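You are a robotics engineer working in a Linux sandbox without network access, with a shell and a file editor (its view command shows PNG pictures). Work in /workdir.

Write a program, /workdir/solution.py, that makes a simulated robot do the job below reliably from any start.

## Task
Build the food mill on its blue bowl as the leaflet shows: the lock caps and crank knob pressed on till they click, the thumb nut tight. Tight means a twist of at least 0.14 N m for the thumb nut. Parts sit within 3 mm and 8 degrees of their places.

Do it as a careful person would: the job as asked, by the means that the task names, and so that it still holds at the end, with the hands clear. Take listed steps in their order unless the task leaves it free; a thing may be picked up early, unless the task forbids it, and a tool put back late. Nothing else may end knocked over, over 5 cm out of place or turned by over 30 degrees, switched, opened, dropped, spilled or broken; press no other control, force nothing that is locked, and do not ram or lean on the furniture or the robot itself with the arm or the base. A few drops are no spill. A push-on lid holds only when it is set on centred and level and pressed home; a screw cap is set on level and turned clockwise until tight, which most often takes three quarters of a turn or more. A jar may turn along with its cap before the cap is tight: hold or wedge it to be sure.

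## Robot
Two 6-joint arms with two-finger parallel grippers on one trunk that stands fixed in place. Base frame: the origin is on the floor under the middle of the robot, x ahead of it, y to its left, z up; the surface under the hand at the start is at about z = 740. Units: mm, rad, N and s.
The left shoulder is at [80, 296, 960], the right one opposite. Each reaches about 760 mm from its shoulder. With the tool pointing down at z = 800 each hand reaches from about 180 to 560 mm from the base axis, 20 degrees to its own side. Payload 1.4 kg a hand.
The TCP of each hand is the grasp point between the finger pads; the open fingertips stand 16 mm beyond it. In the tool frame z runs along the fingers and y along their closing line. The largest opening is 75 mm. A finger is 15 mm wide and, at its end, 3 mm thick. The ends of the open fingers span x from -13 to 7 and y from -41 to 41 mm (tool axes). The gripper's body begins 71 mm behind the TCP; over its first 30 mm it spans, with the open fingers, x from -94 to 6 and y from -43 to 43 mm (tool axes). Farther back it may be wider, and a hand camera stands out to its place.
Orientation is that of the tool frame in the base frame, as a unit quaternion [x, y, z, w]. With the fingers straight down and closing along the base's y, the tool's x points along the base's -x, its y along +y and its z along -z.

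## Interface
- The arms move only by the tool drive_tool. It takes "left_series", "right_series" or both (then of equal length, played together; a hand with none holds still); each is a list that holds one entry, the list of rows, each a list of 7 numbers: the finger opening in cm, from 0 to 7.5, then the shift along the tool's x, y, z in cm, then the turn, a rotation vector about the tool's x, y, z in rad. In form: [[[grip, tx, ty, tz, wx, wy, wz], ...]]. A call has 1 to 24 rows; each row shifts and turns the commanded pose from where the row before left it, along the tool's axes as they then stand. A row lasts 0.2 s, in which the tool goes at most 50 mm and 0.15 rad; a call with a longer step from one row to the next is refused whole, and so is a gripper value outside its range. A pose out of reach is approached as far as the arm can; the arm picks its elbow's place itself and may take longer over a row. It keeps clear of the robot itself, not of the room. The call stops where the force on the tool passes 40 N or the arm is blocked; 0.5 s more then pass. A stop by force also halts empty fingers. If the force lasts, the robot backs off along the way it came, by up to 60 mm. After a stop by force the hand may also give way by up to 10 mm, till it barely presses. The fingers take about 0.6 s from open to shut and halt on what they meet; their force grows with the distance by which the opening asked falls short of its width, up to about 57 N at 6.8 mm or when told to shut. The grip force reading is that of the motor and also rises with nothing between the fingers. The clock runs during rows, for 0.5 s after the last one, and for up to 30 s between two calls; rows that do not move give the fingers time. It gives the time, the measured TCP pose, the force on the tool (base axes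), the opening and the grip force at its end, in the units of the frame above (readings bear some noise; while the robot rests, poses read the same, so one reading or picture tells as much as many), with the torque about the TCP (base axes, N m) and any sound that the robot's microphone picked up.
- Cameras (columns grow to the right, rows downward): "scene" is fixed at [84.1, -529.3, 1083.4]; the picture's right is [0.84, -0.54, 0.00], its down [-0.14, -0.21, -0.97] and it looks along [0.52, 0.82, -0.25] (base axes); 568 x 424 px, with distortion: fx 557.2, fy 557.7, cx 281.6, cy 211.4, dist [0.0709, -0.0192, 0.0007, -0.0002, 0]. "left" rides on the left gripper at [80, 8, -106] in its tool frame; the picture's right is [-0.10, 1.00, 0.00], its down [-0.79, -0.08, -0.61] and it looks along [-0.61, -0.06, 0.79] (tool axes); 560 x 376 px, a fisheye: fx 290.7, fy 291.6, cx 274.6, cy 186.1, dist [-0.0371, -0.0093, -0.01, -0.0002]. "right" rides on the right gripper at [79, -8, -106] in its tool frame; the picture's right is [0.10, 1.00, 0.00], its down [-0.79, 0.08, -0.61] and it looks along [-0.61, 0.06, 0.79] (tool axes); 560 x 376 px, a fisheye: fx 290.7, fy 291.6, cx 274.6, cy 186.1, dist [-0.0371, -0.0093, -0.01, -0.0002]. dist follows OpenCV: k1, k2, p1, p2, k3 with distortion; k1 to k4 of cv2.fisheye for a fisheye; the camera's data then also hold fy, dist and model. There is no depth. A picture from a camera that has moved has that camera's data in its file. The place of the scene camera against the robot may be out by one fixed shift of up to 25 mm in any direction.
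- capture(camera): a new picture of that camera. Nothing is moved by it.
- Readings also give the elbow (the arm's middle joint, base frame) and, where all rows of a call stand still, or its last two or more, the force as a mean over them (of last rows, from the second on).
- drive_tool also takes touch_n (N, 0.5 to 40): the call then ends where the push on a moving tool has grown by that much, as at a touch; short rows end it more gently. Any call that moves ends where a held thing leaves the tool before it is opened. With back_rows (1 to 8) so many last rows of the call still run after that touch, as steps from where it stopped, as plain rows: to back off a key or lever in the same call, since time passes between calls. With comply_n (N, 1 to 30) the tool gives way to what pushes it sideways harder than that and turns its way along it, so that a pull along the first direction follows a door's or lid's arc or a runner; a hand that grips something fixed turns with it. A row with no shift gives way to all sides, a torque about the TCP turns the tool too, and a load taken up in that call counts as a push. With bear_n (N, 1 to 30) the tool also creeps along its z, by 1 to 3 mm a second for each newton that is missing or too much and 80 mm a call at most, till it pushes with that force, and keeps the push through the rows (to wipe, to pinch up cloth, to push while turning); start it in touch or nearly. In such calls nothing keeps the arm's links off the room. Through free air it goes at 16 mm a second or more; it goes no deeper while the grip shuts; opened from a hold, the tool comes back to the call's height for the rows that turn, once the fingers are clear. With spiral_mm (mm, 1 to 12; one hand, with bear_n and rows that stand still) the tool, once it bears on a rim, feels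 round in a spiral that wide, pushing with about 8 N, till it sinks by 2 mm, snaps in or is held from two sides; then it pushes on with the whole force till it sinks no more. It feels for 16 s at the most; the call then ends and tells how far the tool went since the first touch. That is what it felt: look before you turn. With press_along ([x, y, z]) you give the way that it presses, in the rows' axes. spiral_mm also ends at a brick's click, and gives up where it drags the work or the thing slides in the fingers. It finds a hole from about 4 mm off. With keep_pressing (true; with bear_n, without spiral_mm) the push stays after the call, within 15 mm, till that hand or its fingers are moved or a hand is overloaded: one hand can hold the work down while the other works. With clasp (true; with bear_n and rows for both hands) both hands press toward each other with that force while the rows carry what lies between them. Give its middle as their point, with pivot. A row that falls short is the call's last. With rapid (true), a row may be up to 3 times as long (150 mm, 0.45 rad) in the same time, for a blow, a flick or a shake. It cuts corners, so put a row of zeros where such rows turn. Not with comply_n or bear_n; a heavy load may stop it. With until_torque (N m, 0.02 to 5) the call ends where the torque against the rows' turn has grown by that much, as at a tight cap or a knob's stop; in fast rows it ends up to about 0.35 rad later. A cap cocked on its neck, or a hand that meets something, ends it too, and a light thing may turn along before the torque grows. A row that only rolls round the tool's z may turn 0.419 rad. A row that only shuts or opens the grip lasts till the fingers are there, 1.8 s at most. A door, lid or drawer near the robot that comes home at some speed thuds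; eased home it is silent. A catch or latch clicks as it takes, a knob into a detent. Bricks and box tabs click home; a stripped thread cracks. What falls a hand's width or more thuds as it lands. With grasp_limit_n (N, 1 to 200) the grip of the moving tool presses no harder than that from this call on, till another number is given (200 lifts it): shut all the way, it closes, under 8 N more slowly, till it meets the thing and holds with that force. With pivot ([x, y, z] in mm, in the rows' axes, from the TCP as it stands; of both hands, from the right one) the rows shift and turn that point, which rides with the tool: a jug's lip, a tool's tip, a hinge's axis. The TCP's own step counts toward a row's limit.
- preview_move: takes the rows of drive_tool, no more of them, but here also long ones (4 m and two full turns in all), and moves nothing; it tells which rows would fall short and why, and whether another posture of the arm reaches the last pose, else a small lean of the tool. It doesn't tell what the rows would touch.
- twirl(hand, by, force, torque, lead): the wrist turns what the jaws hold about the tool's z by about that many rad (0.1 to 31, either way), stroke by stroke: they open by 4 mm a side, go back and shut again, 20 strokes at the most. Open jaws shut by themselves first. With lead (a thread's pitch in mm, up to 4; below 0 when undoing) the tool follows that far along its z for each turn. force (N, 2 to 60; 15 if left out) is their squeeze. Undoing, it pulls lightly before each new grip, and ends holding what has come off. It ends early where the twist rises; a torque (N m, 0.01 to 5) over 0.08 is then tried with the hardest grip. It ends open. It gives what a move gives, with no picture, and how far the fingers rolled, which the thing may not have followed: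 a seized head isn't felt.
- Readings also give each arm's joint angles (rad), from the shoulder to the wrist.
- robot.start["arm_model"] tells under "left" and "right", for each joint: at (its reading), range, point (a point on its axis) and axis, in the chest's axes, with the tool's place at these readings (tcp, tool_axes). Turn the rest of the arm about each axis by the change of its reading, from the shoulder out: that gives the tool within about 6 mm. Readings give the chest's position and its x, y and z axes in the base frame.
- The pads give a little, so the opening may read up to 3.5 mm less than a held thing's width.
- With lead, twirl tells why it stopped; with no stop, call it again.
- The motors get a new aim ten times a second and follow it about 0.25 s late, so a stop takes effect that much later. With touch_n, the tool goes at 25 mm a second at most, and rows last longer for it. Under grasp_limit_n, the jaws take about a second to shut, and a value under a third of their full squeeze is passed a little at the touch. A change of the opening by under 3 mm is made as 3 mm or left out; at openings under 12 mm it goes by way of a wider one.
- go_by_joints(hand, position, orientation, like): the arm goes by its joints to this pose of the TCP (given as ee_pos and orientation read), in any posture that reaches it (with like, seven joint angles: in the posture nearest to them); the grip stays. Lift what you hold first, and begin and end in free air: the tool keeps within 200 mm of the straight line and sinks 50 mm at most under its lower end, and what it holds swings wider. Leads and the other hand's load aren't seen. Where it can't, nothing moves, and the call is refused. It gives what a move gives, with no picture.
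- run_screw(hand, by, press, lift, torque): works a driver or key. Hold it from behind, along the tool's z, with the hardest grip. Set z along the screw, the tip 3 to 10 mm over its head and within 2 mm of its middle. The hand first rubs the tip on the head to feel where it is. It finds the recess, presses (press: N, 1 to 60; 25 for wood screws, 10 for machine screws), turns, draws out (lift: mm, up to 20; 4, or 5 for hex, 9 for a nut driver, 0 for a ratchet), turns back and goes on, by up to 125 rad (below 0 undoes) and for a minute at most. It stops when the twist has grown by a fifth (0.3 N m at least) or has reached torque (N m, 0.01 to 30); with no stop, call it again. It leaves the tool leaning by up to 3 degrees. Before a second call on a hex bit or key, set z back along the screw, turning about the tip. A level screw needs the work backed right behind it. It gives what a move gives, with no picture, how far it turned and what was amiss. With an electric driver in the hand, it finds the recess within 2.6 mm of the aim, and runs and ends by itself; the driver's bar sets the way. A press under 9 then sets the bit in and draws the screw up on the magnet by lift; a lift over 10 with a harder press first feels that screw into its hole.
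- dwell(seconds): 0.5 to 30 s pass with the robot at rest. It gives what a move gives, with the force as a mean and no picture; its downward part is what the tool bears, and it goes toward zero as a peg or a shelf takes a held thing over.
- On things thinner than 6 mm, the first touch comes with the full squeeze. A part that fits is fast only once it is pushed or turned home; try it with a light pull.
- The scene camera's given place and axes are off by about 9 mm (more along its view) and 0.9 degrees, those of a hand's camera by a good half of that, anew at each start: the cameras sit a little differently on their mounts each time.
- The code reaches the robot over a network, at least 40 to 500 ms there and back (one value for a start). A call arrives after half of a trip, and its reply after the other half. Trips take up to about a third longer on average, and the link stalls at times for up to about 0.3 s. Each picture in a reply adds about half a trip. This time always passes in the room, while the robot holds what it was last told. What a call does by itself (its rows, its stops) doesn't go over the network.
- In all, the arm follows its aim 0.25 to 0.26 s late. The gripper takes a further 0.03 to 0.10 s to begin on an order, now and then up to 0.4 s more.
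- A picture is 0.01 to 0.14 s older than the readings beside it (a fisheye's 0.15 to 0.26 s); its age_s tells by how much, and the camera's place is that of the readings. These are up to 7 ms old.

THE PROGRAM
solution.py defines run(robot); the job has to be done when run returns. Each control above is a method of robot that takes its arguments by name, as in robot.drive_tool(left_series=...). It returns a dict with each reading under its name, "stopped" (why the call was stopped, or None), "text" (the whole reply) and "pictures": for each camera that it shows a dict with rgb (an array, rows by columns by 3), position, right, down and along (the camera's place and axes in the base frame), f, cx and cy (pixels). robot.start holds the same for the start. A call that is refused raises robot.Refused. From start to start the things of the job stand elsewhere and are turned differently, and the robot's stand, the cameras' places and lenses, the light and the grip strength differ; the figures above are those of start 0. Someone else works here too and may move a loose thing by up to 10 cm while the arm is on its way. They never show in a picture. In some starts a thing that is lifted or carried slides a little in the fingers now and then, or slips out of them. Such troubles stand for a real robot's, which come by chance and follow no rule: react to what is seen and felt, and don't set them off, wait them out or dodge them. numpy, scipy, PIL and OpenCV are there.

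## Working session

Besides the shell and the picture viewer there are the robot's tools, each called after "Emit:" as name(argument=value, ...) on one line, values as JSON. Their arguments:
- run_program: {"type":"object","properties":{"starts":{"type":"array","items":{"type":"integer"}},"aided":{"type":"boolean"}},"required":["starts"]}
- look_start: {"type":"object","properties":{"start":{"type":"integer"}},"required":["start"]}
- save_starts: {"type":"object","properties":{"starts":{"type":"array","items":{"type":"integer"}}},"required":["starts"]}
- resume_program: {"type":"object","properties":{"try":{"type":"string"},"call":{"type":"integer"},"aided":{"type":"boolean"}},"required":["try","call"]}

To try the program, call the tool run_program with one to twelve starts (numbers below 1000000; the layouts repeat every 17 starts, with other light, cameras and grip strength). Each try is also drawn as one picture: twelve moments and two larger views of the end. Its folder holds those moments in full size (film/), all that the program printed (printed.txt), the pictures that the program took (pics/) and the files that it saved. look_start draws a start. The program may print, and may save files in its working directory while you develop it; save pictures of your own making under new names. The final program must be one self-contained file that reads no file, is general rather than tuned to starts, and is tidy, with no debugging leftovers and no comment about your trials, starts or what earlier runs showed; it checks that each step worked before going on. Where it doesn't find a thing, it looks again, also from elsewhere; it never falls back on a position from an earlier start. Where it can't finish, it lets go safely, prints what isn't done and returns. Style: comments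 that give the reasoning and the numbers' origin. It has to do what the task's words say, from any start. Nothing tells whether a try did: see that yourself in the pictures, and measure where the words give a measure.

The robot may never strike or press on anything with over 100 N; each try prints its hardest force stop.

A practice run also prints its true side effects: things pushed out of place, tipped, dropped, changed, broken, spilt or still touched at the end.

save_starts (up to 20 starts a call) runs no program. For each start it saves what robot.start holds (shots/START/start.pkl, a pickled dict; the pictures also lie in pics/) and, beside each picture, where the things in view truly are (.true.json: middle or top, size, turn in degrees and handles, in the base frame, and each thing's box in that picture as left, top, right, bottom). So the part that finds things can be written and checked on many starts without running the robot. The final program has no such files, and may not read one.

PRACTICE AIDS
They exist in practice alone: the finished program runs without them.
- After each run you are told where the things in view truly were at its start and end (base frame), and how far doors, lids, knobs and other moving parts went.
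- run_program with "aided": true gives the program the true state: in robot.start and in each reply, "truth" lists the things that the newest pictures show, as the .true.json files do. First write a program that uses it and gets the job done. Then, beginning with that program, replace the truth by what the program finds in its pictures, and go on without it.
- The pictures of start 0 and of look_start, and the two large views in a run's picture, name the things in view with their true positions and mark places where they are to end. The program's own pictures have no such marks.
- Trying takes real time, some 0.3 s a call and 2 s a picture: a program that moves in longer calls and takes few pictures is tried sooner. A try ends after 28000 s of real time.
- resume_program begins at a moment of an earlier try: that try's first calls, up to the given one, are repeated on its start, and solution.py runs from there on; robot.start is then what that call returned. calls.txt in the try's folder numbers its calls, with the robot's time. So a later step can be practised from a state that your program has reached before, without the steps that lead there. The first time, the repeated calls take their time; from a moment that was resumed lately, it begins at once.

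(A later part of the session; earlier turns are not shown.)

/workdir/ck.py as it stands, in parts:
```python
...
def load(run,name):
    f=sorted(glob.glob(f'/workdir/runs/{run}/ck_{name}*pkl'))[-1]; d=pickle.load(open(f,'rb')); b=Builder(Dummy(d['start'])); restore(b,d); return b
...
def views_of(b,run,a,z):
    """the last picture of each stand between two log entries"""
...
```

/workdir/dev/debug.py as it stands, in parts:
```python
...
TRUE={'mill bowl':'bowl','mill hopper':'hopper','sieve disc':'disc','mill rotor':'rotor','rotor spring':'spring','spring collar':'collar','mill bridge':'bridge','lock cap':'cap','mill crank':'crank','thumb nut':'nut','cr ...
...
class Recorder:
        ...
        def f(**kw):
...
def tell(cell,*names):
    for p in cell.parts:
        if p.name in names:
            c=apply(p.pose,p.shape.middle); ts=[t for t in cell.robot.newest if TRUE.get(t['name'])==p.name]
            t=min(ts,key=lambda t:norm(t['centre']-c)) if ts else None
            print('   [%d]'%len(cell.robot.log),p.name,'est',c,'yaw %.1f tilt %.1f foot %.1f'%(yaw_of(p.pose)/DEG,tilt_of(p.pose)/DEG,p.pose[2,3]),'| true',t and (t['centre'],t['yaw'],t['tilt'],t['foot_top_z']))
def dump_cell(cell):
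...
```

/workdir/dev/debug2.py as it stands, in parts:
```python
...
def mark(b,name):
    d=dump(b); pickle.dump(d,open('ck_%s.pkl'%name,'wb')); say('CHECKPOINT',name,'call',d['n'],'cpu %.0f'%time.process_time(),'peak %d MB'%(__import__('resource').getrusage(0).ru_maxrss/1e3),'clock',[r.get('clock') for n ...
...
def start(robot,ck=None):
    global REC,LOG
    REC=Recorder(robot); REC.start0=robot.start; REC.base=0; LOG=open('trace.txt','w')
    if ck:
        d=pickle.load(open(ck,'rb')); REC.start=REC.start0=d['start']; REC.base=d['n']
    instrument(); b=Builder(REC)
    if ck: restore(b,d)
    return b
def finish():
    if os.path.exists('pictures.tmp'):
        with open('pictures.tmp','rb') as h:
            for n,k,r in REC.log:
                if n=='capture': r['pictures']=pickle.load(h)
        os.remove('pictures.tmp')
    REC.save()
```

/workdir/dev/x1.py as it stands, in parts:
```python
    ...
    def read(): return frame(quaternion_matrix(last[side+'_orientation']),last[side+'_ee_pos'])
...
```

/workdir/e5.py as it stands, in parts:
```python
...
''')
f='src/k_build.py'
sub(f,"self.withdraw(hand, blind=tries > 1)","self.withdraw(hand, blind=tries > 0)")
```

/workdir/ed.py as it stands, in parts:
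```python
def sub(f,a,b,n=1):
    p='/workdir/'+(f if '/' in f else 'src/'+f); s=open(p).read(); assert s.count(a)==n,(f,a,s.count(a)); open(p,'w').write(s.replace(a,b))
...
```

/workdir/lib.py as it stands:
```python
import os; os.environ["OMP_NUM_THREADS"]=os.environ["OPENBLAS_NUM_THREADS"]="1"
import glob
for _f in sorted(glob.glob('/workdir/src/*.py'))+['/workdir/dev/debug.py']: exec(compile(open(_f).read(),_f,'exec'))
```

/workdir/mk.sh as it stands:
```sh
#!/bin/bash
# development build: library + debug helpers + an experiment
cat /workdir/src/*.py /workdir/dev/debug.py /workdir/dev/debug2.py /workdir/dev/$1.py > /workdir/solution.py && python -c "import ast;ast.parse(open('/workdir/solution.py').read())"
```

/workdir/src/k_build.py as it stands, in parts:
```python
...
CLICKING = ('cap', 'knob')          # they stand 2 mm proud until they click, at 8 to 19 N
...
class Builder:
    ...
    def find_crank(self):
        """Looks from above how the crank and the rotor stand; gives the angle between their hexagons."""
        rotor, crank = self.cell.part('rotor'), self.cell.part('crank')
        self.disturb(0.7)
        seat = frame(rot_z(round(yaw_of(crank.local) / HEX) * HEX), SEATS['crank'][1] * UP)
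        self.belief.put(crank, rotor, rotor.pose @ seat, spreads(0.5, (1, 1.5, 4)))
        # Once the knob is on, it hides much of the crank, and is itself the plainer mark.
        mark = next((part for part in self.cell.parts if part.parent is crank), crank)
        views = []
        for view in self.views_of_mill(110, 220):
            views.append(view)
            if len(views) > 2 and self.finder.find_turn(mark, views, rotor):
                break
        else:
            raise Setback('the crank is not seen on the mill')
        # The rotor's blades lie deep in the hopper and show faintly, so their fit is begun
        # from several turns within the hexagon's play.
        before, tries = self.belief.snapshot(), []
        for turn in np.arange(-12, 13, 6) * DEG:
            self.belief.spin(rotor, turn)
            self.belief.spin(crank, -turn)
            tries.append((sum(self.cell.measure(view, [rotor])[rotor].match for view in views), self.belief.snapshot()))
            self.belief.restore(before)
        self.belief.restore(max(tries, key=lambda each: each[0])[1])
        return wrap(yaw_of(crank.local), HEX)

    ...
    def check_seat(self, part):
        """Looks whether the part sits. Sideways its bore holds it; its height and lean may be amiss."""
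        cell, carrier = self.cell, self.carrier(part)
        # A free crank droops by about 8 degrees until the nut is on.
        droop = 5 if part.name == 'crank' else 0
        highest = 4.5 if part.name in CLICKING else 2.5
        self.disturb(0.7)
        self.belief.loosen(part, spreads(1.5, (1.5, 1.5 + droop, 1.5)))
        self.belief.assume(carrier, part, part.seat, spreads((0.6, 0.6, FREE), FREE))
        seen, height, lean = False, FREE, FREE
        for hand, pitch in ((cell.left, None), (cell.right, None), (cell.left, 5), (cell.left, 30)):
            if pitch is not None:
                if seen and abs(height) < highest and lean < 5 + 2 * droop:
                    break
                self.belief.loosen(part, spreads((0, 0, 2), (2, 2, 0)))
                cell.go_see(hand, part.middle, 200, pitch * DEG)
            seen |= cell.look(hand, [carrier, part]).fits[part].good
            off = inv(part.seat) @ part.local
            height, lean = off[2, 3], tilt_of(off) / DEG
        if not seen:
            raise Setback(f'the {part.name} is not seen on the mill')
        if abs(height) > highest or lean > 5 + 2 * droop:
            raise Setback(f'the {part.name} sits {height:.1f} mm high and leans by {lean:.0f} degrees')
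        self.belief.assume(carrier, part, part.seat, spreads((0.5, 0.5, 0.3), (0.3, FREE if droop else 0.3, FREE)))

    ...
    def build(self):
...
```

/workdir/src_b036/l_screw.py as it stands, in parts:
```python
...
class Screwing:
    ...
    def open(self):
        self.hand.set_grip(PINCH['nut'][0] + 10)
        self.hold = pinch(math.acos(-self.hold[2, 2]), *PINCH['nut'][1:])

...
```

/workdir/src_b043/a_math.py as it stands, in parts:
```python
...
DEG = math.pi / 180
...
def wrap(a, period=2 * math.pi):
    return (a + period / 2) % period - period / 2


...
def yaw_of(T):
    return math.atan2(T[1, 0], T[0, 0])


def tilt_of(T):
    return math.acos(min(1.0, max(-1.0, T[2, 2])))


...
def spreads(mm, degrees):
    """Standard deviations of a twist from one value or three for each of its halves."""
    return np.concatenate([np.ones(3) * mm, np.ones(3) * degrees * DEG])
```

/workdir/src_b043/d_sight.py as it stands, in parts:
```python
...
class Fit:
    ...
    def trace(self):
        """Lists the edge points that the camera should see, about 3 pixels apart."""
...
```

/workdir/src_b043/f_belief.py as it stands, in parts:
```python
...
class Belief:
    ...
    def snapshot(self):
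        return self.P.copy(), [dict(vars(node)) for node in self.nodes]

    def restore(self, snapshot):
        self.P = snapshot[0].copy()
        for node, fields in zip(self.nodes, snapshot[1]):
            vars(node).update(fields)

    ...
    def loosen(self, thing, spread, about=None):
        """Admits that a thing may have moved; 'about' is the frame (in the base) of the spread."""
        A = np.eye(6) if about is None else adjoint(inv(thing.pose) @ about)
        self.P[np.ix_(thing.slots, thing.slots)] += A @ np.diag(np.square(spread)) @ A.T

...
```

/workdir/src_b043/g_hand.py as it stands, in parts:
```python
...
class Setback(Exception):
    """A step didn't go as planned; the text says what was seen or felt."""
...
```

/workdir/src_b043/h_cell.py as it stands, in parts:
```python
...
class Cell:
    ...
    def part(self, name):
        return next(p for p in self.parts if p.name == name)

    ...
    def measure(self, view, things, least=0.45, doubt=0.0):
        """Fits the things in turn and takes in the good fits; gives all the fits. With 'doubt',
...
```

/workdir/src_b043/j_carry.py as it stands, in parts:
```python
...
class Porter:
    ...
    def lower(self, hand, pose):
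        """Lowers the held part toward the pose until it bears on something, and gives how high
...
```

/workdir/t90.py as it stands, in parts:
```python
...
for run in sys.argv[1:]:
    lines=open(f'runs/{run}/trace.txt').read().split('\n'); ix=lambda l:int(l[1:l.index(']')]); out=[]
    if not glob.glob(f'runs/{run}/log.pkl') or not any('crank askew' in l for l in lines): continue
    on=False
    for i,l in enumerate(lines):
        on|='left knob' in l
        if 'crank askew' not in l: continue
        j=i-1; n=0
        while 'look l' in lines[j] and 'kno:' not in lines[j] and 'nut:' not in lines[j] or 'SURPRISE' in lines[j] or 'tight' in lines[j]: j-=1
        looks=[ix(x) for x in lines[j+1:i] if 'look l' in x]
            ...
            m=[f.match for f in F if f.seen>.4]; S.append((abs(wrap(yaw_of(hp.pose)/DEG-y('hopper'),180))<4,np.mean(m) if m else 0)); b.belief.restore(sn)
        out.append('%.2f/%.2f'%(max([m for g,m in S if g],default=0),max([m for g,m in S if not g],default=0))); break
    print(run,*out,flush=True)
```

```bash
cd /workdir; cat ck.py | head -40; R=$(cd runs; ls -d 043_start*); (timeout 550 python t87.py $R > m1.txt 2>&1 &) ; sed 's/c.measure(v,\[c.part(.hopper.),c.part(.bridge.)\],.55,4.); yield v/c.measure(v,[c.part("hopper"),c.part("bridge")],.55,4.); f=c.measure(v,[c.part("nut")])[c.part("nut")]; yield v/' t87.py > t93.py; diff t87.py t93.py; timeout 550 python t93.py $R > m2.txt 2>&1; sleep 5; paste m1.txt m2.txt
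```

```text
from lib import *
exec(compile(open('/workdir/dev/debug2.py').read(),'debug2','exec'),globals())
class Dummy:
    class Refused(Exception): pass
    def __init__(s,start): s.start=start
    def preview_move(s,**k): return dict(text='every row')
def load(run,name):
    f=sorted(glob.glob(f'/workdir/runs/{run}/ck_{name}*pkl'))[-1]; d=pickle.load(open(f,'rb')); b=Builder(Dummy(d['start'])); restore(b,d); return b
def goals(b,part): c=b.cell.part(SEATS[part.name][0]); return [c.pose@s for s in b.seats(part)]
_logs={}
def views_of(b,run,a,z):
    """the last picture of each stand between two log entries"""
    if run not in _logs: _logs.clear(); _logs[run]=pickle.load(open(f'/workdir/runs/{run}/log.pkl','rb'))['log']
    L=_logs[run]; c=b.cell; V=[]; keep=b.belief.snapshot()
    for i in range(max(0,a-30),z):
        n,k,r=L[i]
        if n!='capture':
            for h in c.hands: h.take_in(r)
        elif i>=a and (i+1==z or L[i+1][0]!='capture'):
            c.robot.capture=lambda **kw:r; v=getattr(c,k['camera']).photograph(); v.truth=r.get('truth'); V.append(v)
    b.belief.restore(keep)
    return V
def crop(v,point,mm=25,size=140,fit=None,gamma=.6):
    x=apply(inv(v.hand.camera.pose_at(v.states)),point); u,w=v.pixel(x); s=int(mm/norm(x)*v.focal[0])
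    im=cv2.getRectSubPix(v.rgb[:,:,::-1].copy(),(2*s,2*s),(float(u),float(w)))
    im=cv2.resize(np.uint8(255*(im/255)**gamma),(size,size),interpolation=cv2.INTER_CUBIC)
    if fit is not None and len(fit.X):
        for p in v.pixel(apply(fit.pose,fit.X)): cv2.circle(im,tuple(np.int32((((p-(u,w))+s)*size/2/s-.5)*8)),5,(0,255,0),-1,cv2.LINE_AA,3)
    return im
19c19
<                 c.measure(v,[c.part('hopper'),c.part('bridge')],.55,4.); yield v
---
>                 c.measure(v,[c.part("hopper"),c.part("bridge")],.55,4.); f=c.measure(v,[c.part("nut")])[c.part("nut")]; yield v
043_start100 -0/-0 -2/-3 -0/-1	043_start100 -0/-0 -2/-3 -0/-1
043_start101 +0/+0 -1/-1	043_start101 +1/+0 -2/-2
043_start102 +0/+0 -1/-2 -1/-1	043_start102 +0/+0 -1/-2 -1/-1
043_start103 -1/-0 -3/-3 -2/-3 -3/-4	043_start103 -1/-0 -3/-3 -2/-3 -2/-3
043_start104 -0/-1 +3/+3	043_start104 +0/-1 +2/+2
043_start105 -1/+0 +2/-1 -4/-1 -1/-1	043_start105 -1/+0 +2/-1 -2/-1 -1/-1
043_start94 -1/-0 +2/+0 +0/+1 +3/+2 +2/+2	043_start94 -1/-0 +1/+0 +1/+1 +3/+2 +2/+3
043_start95 -1/+0 -0/+0 -2/-1 -1/+1 -3/-0	043_start95 -1/+0 -1/+0 +1/-1 -2/+1 +2/+1
043_start96 -3/-0 -0/-0 +2/+2	043_start96 -2/-0 -0/+0 +2/+2
043_start97 -1/-1 -4/-3 -3/-3	043_start97 -1/-1 -4/-3 -3/-3
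043_start98 -1/+1 +1/+1 +2/+2 +3/+3	043_start98 -1/+1 +1/+1 +0/+1 +2/+2
043_start99 +0/+1 +2/+1 +4/+4 +2/+1 -1/+2	043_start99 +0/+1 +1/+1 -0/+2 +2/+1 -1/+2
```

```bash
cd /workdir; cat > t94.py <<'E'
from ck import *
import re
np.set_printoptions(precision=1,suppress=True)
for run in sys.argv[1:]:
    lines=open(f'runs/{run}/trace.txt').read().split('\n'); ix=lambda l:int(l[1:l.index(']')]); on=False
    for i,l in enumerate(lines):
        on|='left knob' in l
        if 'crank askew' not in l or not on: continue
        j=i-1; n=0
        while 'look l' in lines[j] and 'kno:' not in lines[j] and 'nut:' not in lines[j] or 'SURPRISE' in lines[j] or 'tight' in lines[j]: j-=1
        looks=[ix(x) for x in lines[j+1:i] if 'look l' in x]
        b=load(run,'end'); c=b.cell
        V=views_of(b,run,looks[0]-1,looks[-1]); b.cell.clutter=[]
        def gen(*a):
            for v in V:
                c.measure(v,[c.part('hopper'),c.part('bridge')],.55,4.); c.measure(v,[c.part('nut')]); yield v
        b.views_of_mill=gen; y=lambda n:next(t['yaw'] for v in V for t in v.truth if TRUE.get(t['name'])==n)
        crank,knob=c.part('crank'),c.part('knob')
        e=lambda:wrap(yaw_of(crank.pose)/DEG-y('crank'),360)
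        loc0=knob.local[:3,3].copy()
        b.find_crank(); e0=e(); loc=knob.local[:3,3].copy(); t=tilt_of(knob.pose)/DEG; s=b.belief.snapshot()
        fs=[c.measure(v,[crank])[crank] for v in V]; e1=e(); b.belief.restore(s)
        b.belief.loosen(crank,spreads(0,(0,0,3))); b.belief.loosen(knob,spreads((1,2,1),2))
        gs=[c.measure(v,[crank])[crank] for v in V]; e2=e()
        print(run[-3:],'%+.1f %+.1f %+.1f'%(e0,e1,e2),loc0,loc,'tilt %.1f'%t,' '.join('%.2f/%.2f'%(f.match,f.seen) for f in gs),flush=True)
E
(timeout 550 python t94.py 043_start{100,101,102,103,104,105} > m1.txt 2>&1 &) ; timeout 550 python t94.py 043_start9{4,5,6,7,8,9} > m2.txt 2>&1; sleep 3; cat m1.txt m2.txt
```

```text
100 -2.7 -2.2 +0.5 [48.   0.2  6.6] [48.   0.2  6.6] tilt 3.1 0.65/0.56 0.80/0.53 0.68/0.41
100 -0.6 -1.4 -0.3 [48.   0.2  6.6] [48.   0.1  6.6] tilt 2.0 0.77/0.49 0.66/0.54 0.74/0.40
101 -2.1 -0.0 +0.9 [47.9  0.1  6.1] [47.9  0.1  6.1] tilt 1.8 0.73/0.53 0.97/0.54 0.66/0.48
102 -1.9 -0.3 -0.1 [47.9  0.2  6.5] [47.9  0.2  6.5] tilt 1.7 0.93/0.51 0.70/0.54 0.83/0.48
102 -1.1 -0.0 +0.1 [47.9  0.2  6.5] [47.9  0.2  6.5] tilt 2.1 0.80/0.49 0.77/0.55 0.69/0.48
103 -3.0 -1.1 -2.7 [47.8  0.2  6.6] [47.7  0.2  6.6] tilt 3.3 0.56/0.49 0.71/0.53 0.65/0.42
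103 -3.0 -1.9 -2.0 [47.8  0.2  6.6] [47.7  0.2  6.6] tilt 3.1 0.71/0.43 0.57/0.54 0.75/0.39
103 -3.0 -1.6 -3.1 [47.8  0.2  6.6] [47.7  0.2  6.6] tilt 3.0 0.70/0.46 0.73/0.54 0.63/0.43
104 +1.9 +0.0 -0.1 [48.  -0.2  6.5] [48.  -0.2  6.5] tilt 2.0 0.83/0.53 0.87/0.52 0.79/0.55
105 -0.7 -0.1 +0.3 [47.8  0.3  6.4] [47.8  0.3  6.5] tilt 2.0 0.87/0.42 0.91/0.50 0.77/0.25
105 -0.9 -0.4 -0.3 [47.8  0.3  6.4] [47.8  0.3  6.5] tilt 2.1 0.90/0.40 0.88/0.51 0.76/0.25
105 -1.1 -0.3 +0.1 [47.8  0.3  6.4] [47.8  0.3  6.5] tilt 2.2 0.78/0.41 0.88/0.50 0.80/0.26
t94 +1.3 +0.5 +0.4 [47.8  0.3  6.3] [47.8  0.2  6.3] tilt 2.3 0.83/0.48 0.88/0.45 0.86/0.54
t94 +2.0 +0.9 +0.9 [47.8  0.3  6.3] [47.8  0.2  6.3] tilt 2.8 0.84/0.47 0.96/0.50 0.80/0.54
t94 +2.6 +1.0 +1.0 [47.8  0.3  6.3] [47.8  0.2  6.3] tilt 1.2 0.93/0.47 0.98/0.50 0.76/0.52
t95 -0.7 -0.7 -0.6 [47.8  0.2  6.4] [47.8  0.2  6.4] tilt 2.1 0.86/0.49 0.73/0.48 0.84/0.53
t95 +0.9 +0.2 +0.2 [47.8  0.2  6.4] [47.8  0.3  6.4] tilt 2.8 0.84/0.49 0.87/0.53 0.79/0.54
t95 +1.4 +0.8 +0.8 [47.8  0.2  6.4] [47.8  0.2  6.4] tilt 2.5 0.85/0.50 0.88/0.51 0.82/0.54
t96 +1.9 -0.0 +0.1 [47.5  0.2  6.5] [47.5  0.2  6.4] tilt 2.0 0.69/0.54 0.80/0.42 0.82/0.50
t97 -3.3 -0.9 -0.1 [47.7  0.1  6.7] [47.7  0.   6.6] tilt 3.1 0.64/0.59 0.69/0.53 0.72/0.42
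t97 -2.7 -1.4 -1.3 [47.7  0.1  6.7] [47.7  0.1  6.7] tilt 2.7 0.77/0.50 0.76/0.53 0.75/0.26
t98 +1.1 -0.6 -0.8 [48.   0.2  6.3] [48.   0.2  6.3] tilt 1.4 0.83/0.54 0.83/0.33 0.72/0.51
t98 +2.0 +0.5 +0.4 [48.   0.2  6.3] [48.   0.2  6.3] tilt 1.5 0.83/0.51 0.68/0.44 0.74/0.51
t99 +2.0 +1.9 +1.0 [47.7 -0.   6. ] [47.6 -0.   6. ] tilt 1.5 0.77/0.48 0.59/0.43 0.86/0.51
t99 +1.0 +0.6 +0.6 [47.7 -0.   6. ] [47.7 -0.1  6. ] tilt 1.5 0.78/0.48 0.90/0.44 0.77/0.51
t99 +2.2 +0.3 +0.0 [47.7 -0.   6. ] [47.6 -0.   6. ] tilt 2.2 0.80/0.48 0.76/0.42 0.78/0.50
```

```bash
cd /workdir; python - <<'E'
from ed import *
sub('src/k_build.py','''        # Once the knob is on, it hides much of the crank, and is itself the plainer mark.
''','''        # Once the knob is on, it hides much of the crank, and is itself the plainer mark;
        # the crank's own edges then make the turn exact.
''')
sub('src/k_build.py','''            raise Setback('the crank is not seen on the mill')
        # The rotor''','''            raise Setback('the crank is not seen on the mill')
        if mark is not crank:
            for view in views:
                self.cell.measure(view, [crank])
        # The rotor''')
sub('src/k_build.py','''        highest = 4.5 if part.name in CLICKING else 2.5
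''','''        # The spring's outline also fits one coil, or 7 mm, higher or lower.
        highest = 8 if part.name == 'spring' else 4.5 if part.name in ('crank', *CLICKING) else 2.5
''')
E
(timeout 550 python t87.py 043_start{100,101,102,103,104,105} > m1.txt 2>&1 &) ; timeout 550 python t87.py 043_start9{4,5,6,7,8,9} > m2.txt 2>&1; sleep 3; cat m1.txt m2.txt; cat dev/x18.py; grep CHECKPOINT runs/043_start101/trace.txt | cut -c1-60
```

```text
043_start100 -0/-0 -2/-2 -1/-1
043_start101 +0/+0 +0/+0
043_start102 +0/+0 +0/-0 +1/-0
043_start103 -1/-0 -1/-1 -1/-2 -1/-2
043_start104 -0/-1 +1/+0
043_start105 -1/+0 -0/-0 -3/-0 -1/-1
043_start94 -1/-0 +2/+0 -2/+1 +2/+1 +1/+1
043_start95 -1/+0 -0/+0 -2/-1 -2/+0 -0/+1
043_start96 -3/-0 -0/-0 +1/+0
043_start97 -1/-1 -1/-1 -3/-2
043_start98 -1/+1 +1/+1 -1/-0 +1/+1
043_start99 +0/+1 +2/+1 +2/+1 +2/+1 -3/+0
def run(robot):
    import glob
    global ATTEMPTS
    ATTEMPTS=2
    for s in (39,41,45):
        ck=glob.glob('/workdir/runs/028_start%d/ck_10_*.pkl'%s)[0]
        if norm(np.array(pickle.load(open(ck,'rb'))['nodes'][0]['state'][0][:3,3])-robot.start['left_ee_pos'])<1: break
    b=start(robot,ck)
    try:
        for p in b.cell.parts[10:]:
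            if b.persist(b.mount,p): b.done.append(p)
        b.clear_hands()
    except Exception as e:
        import traceback; traceback.print_exc()
    finally: mark(b,'end'); finish()
[23] CHECKPOINT 1_23 call 42 cpu 14 peak 214 MB clock [27.4]
[89] CHECKPOINT 2_89 call 124 cpu 18 peak 217 MB clock [112.
[130] CHECKPOINT 3_130 call 181 cpu 21 peak 218 MB clock [16
[177] CHECKPOINT 4_177 call 245 cpu 24 peak 219 MB clock [21
[262] CHECKPOINT 5_262 call 348 cpu 28 peak 221 MB clock [31
[320] CHECKPOINT 6_320 call 422 cpu 31 peak 222 MB clock [38
[373] CHECKPOINT 7_373 call 495 cpu 35 peak 223 MB clock [45
[451] CHECKPOINT 8_451 call 593 cpu 39 peak 225 MB clock [55
[499] CHECKPOINT 9_499 call 655 cpu 42 peak 226 MB clock [60
[554] CHECKPOINT 10_554 call 728 cpu 45 peak 227 MB clock [6
[618] CHECKPOINT screw call 812 cpu 48 peak 228 MB clock [74
[790] CHECKPOINT tighten call 987 cpu 51 peak 232 MB clock [
[922] CHECKPOINT 11_922 call 1119 cpu 53 peak 235 MB clock [
[1021] CHECKPOINT end call 1263 cpu 71 peak 237 MB clock [13
```

```bash
cd /workdir; cat > dev/x22.py <<'E'
def run(robot):
    global ATTEMPTS
    ATTEMPTS=4
    b=start(robot)
    press=b.press
    b.press=lambda part,T,point,most: press(part,T,point,most) if b.hand.load is None else None
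    try: b.build()
    except Exception as e:
        import traceback; traceback.print_exc(file=LOG); print('FAILED',repr(e))
    finally: mark(b,'end'); finish()
E
./mk.sh x22; df -h /workdir | tail -1; du -sh runs
```

```text
/dev/vda        252G   29G   54G  35% /
26G	runs
```

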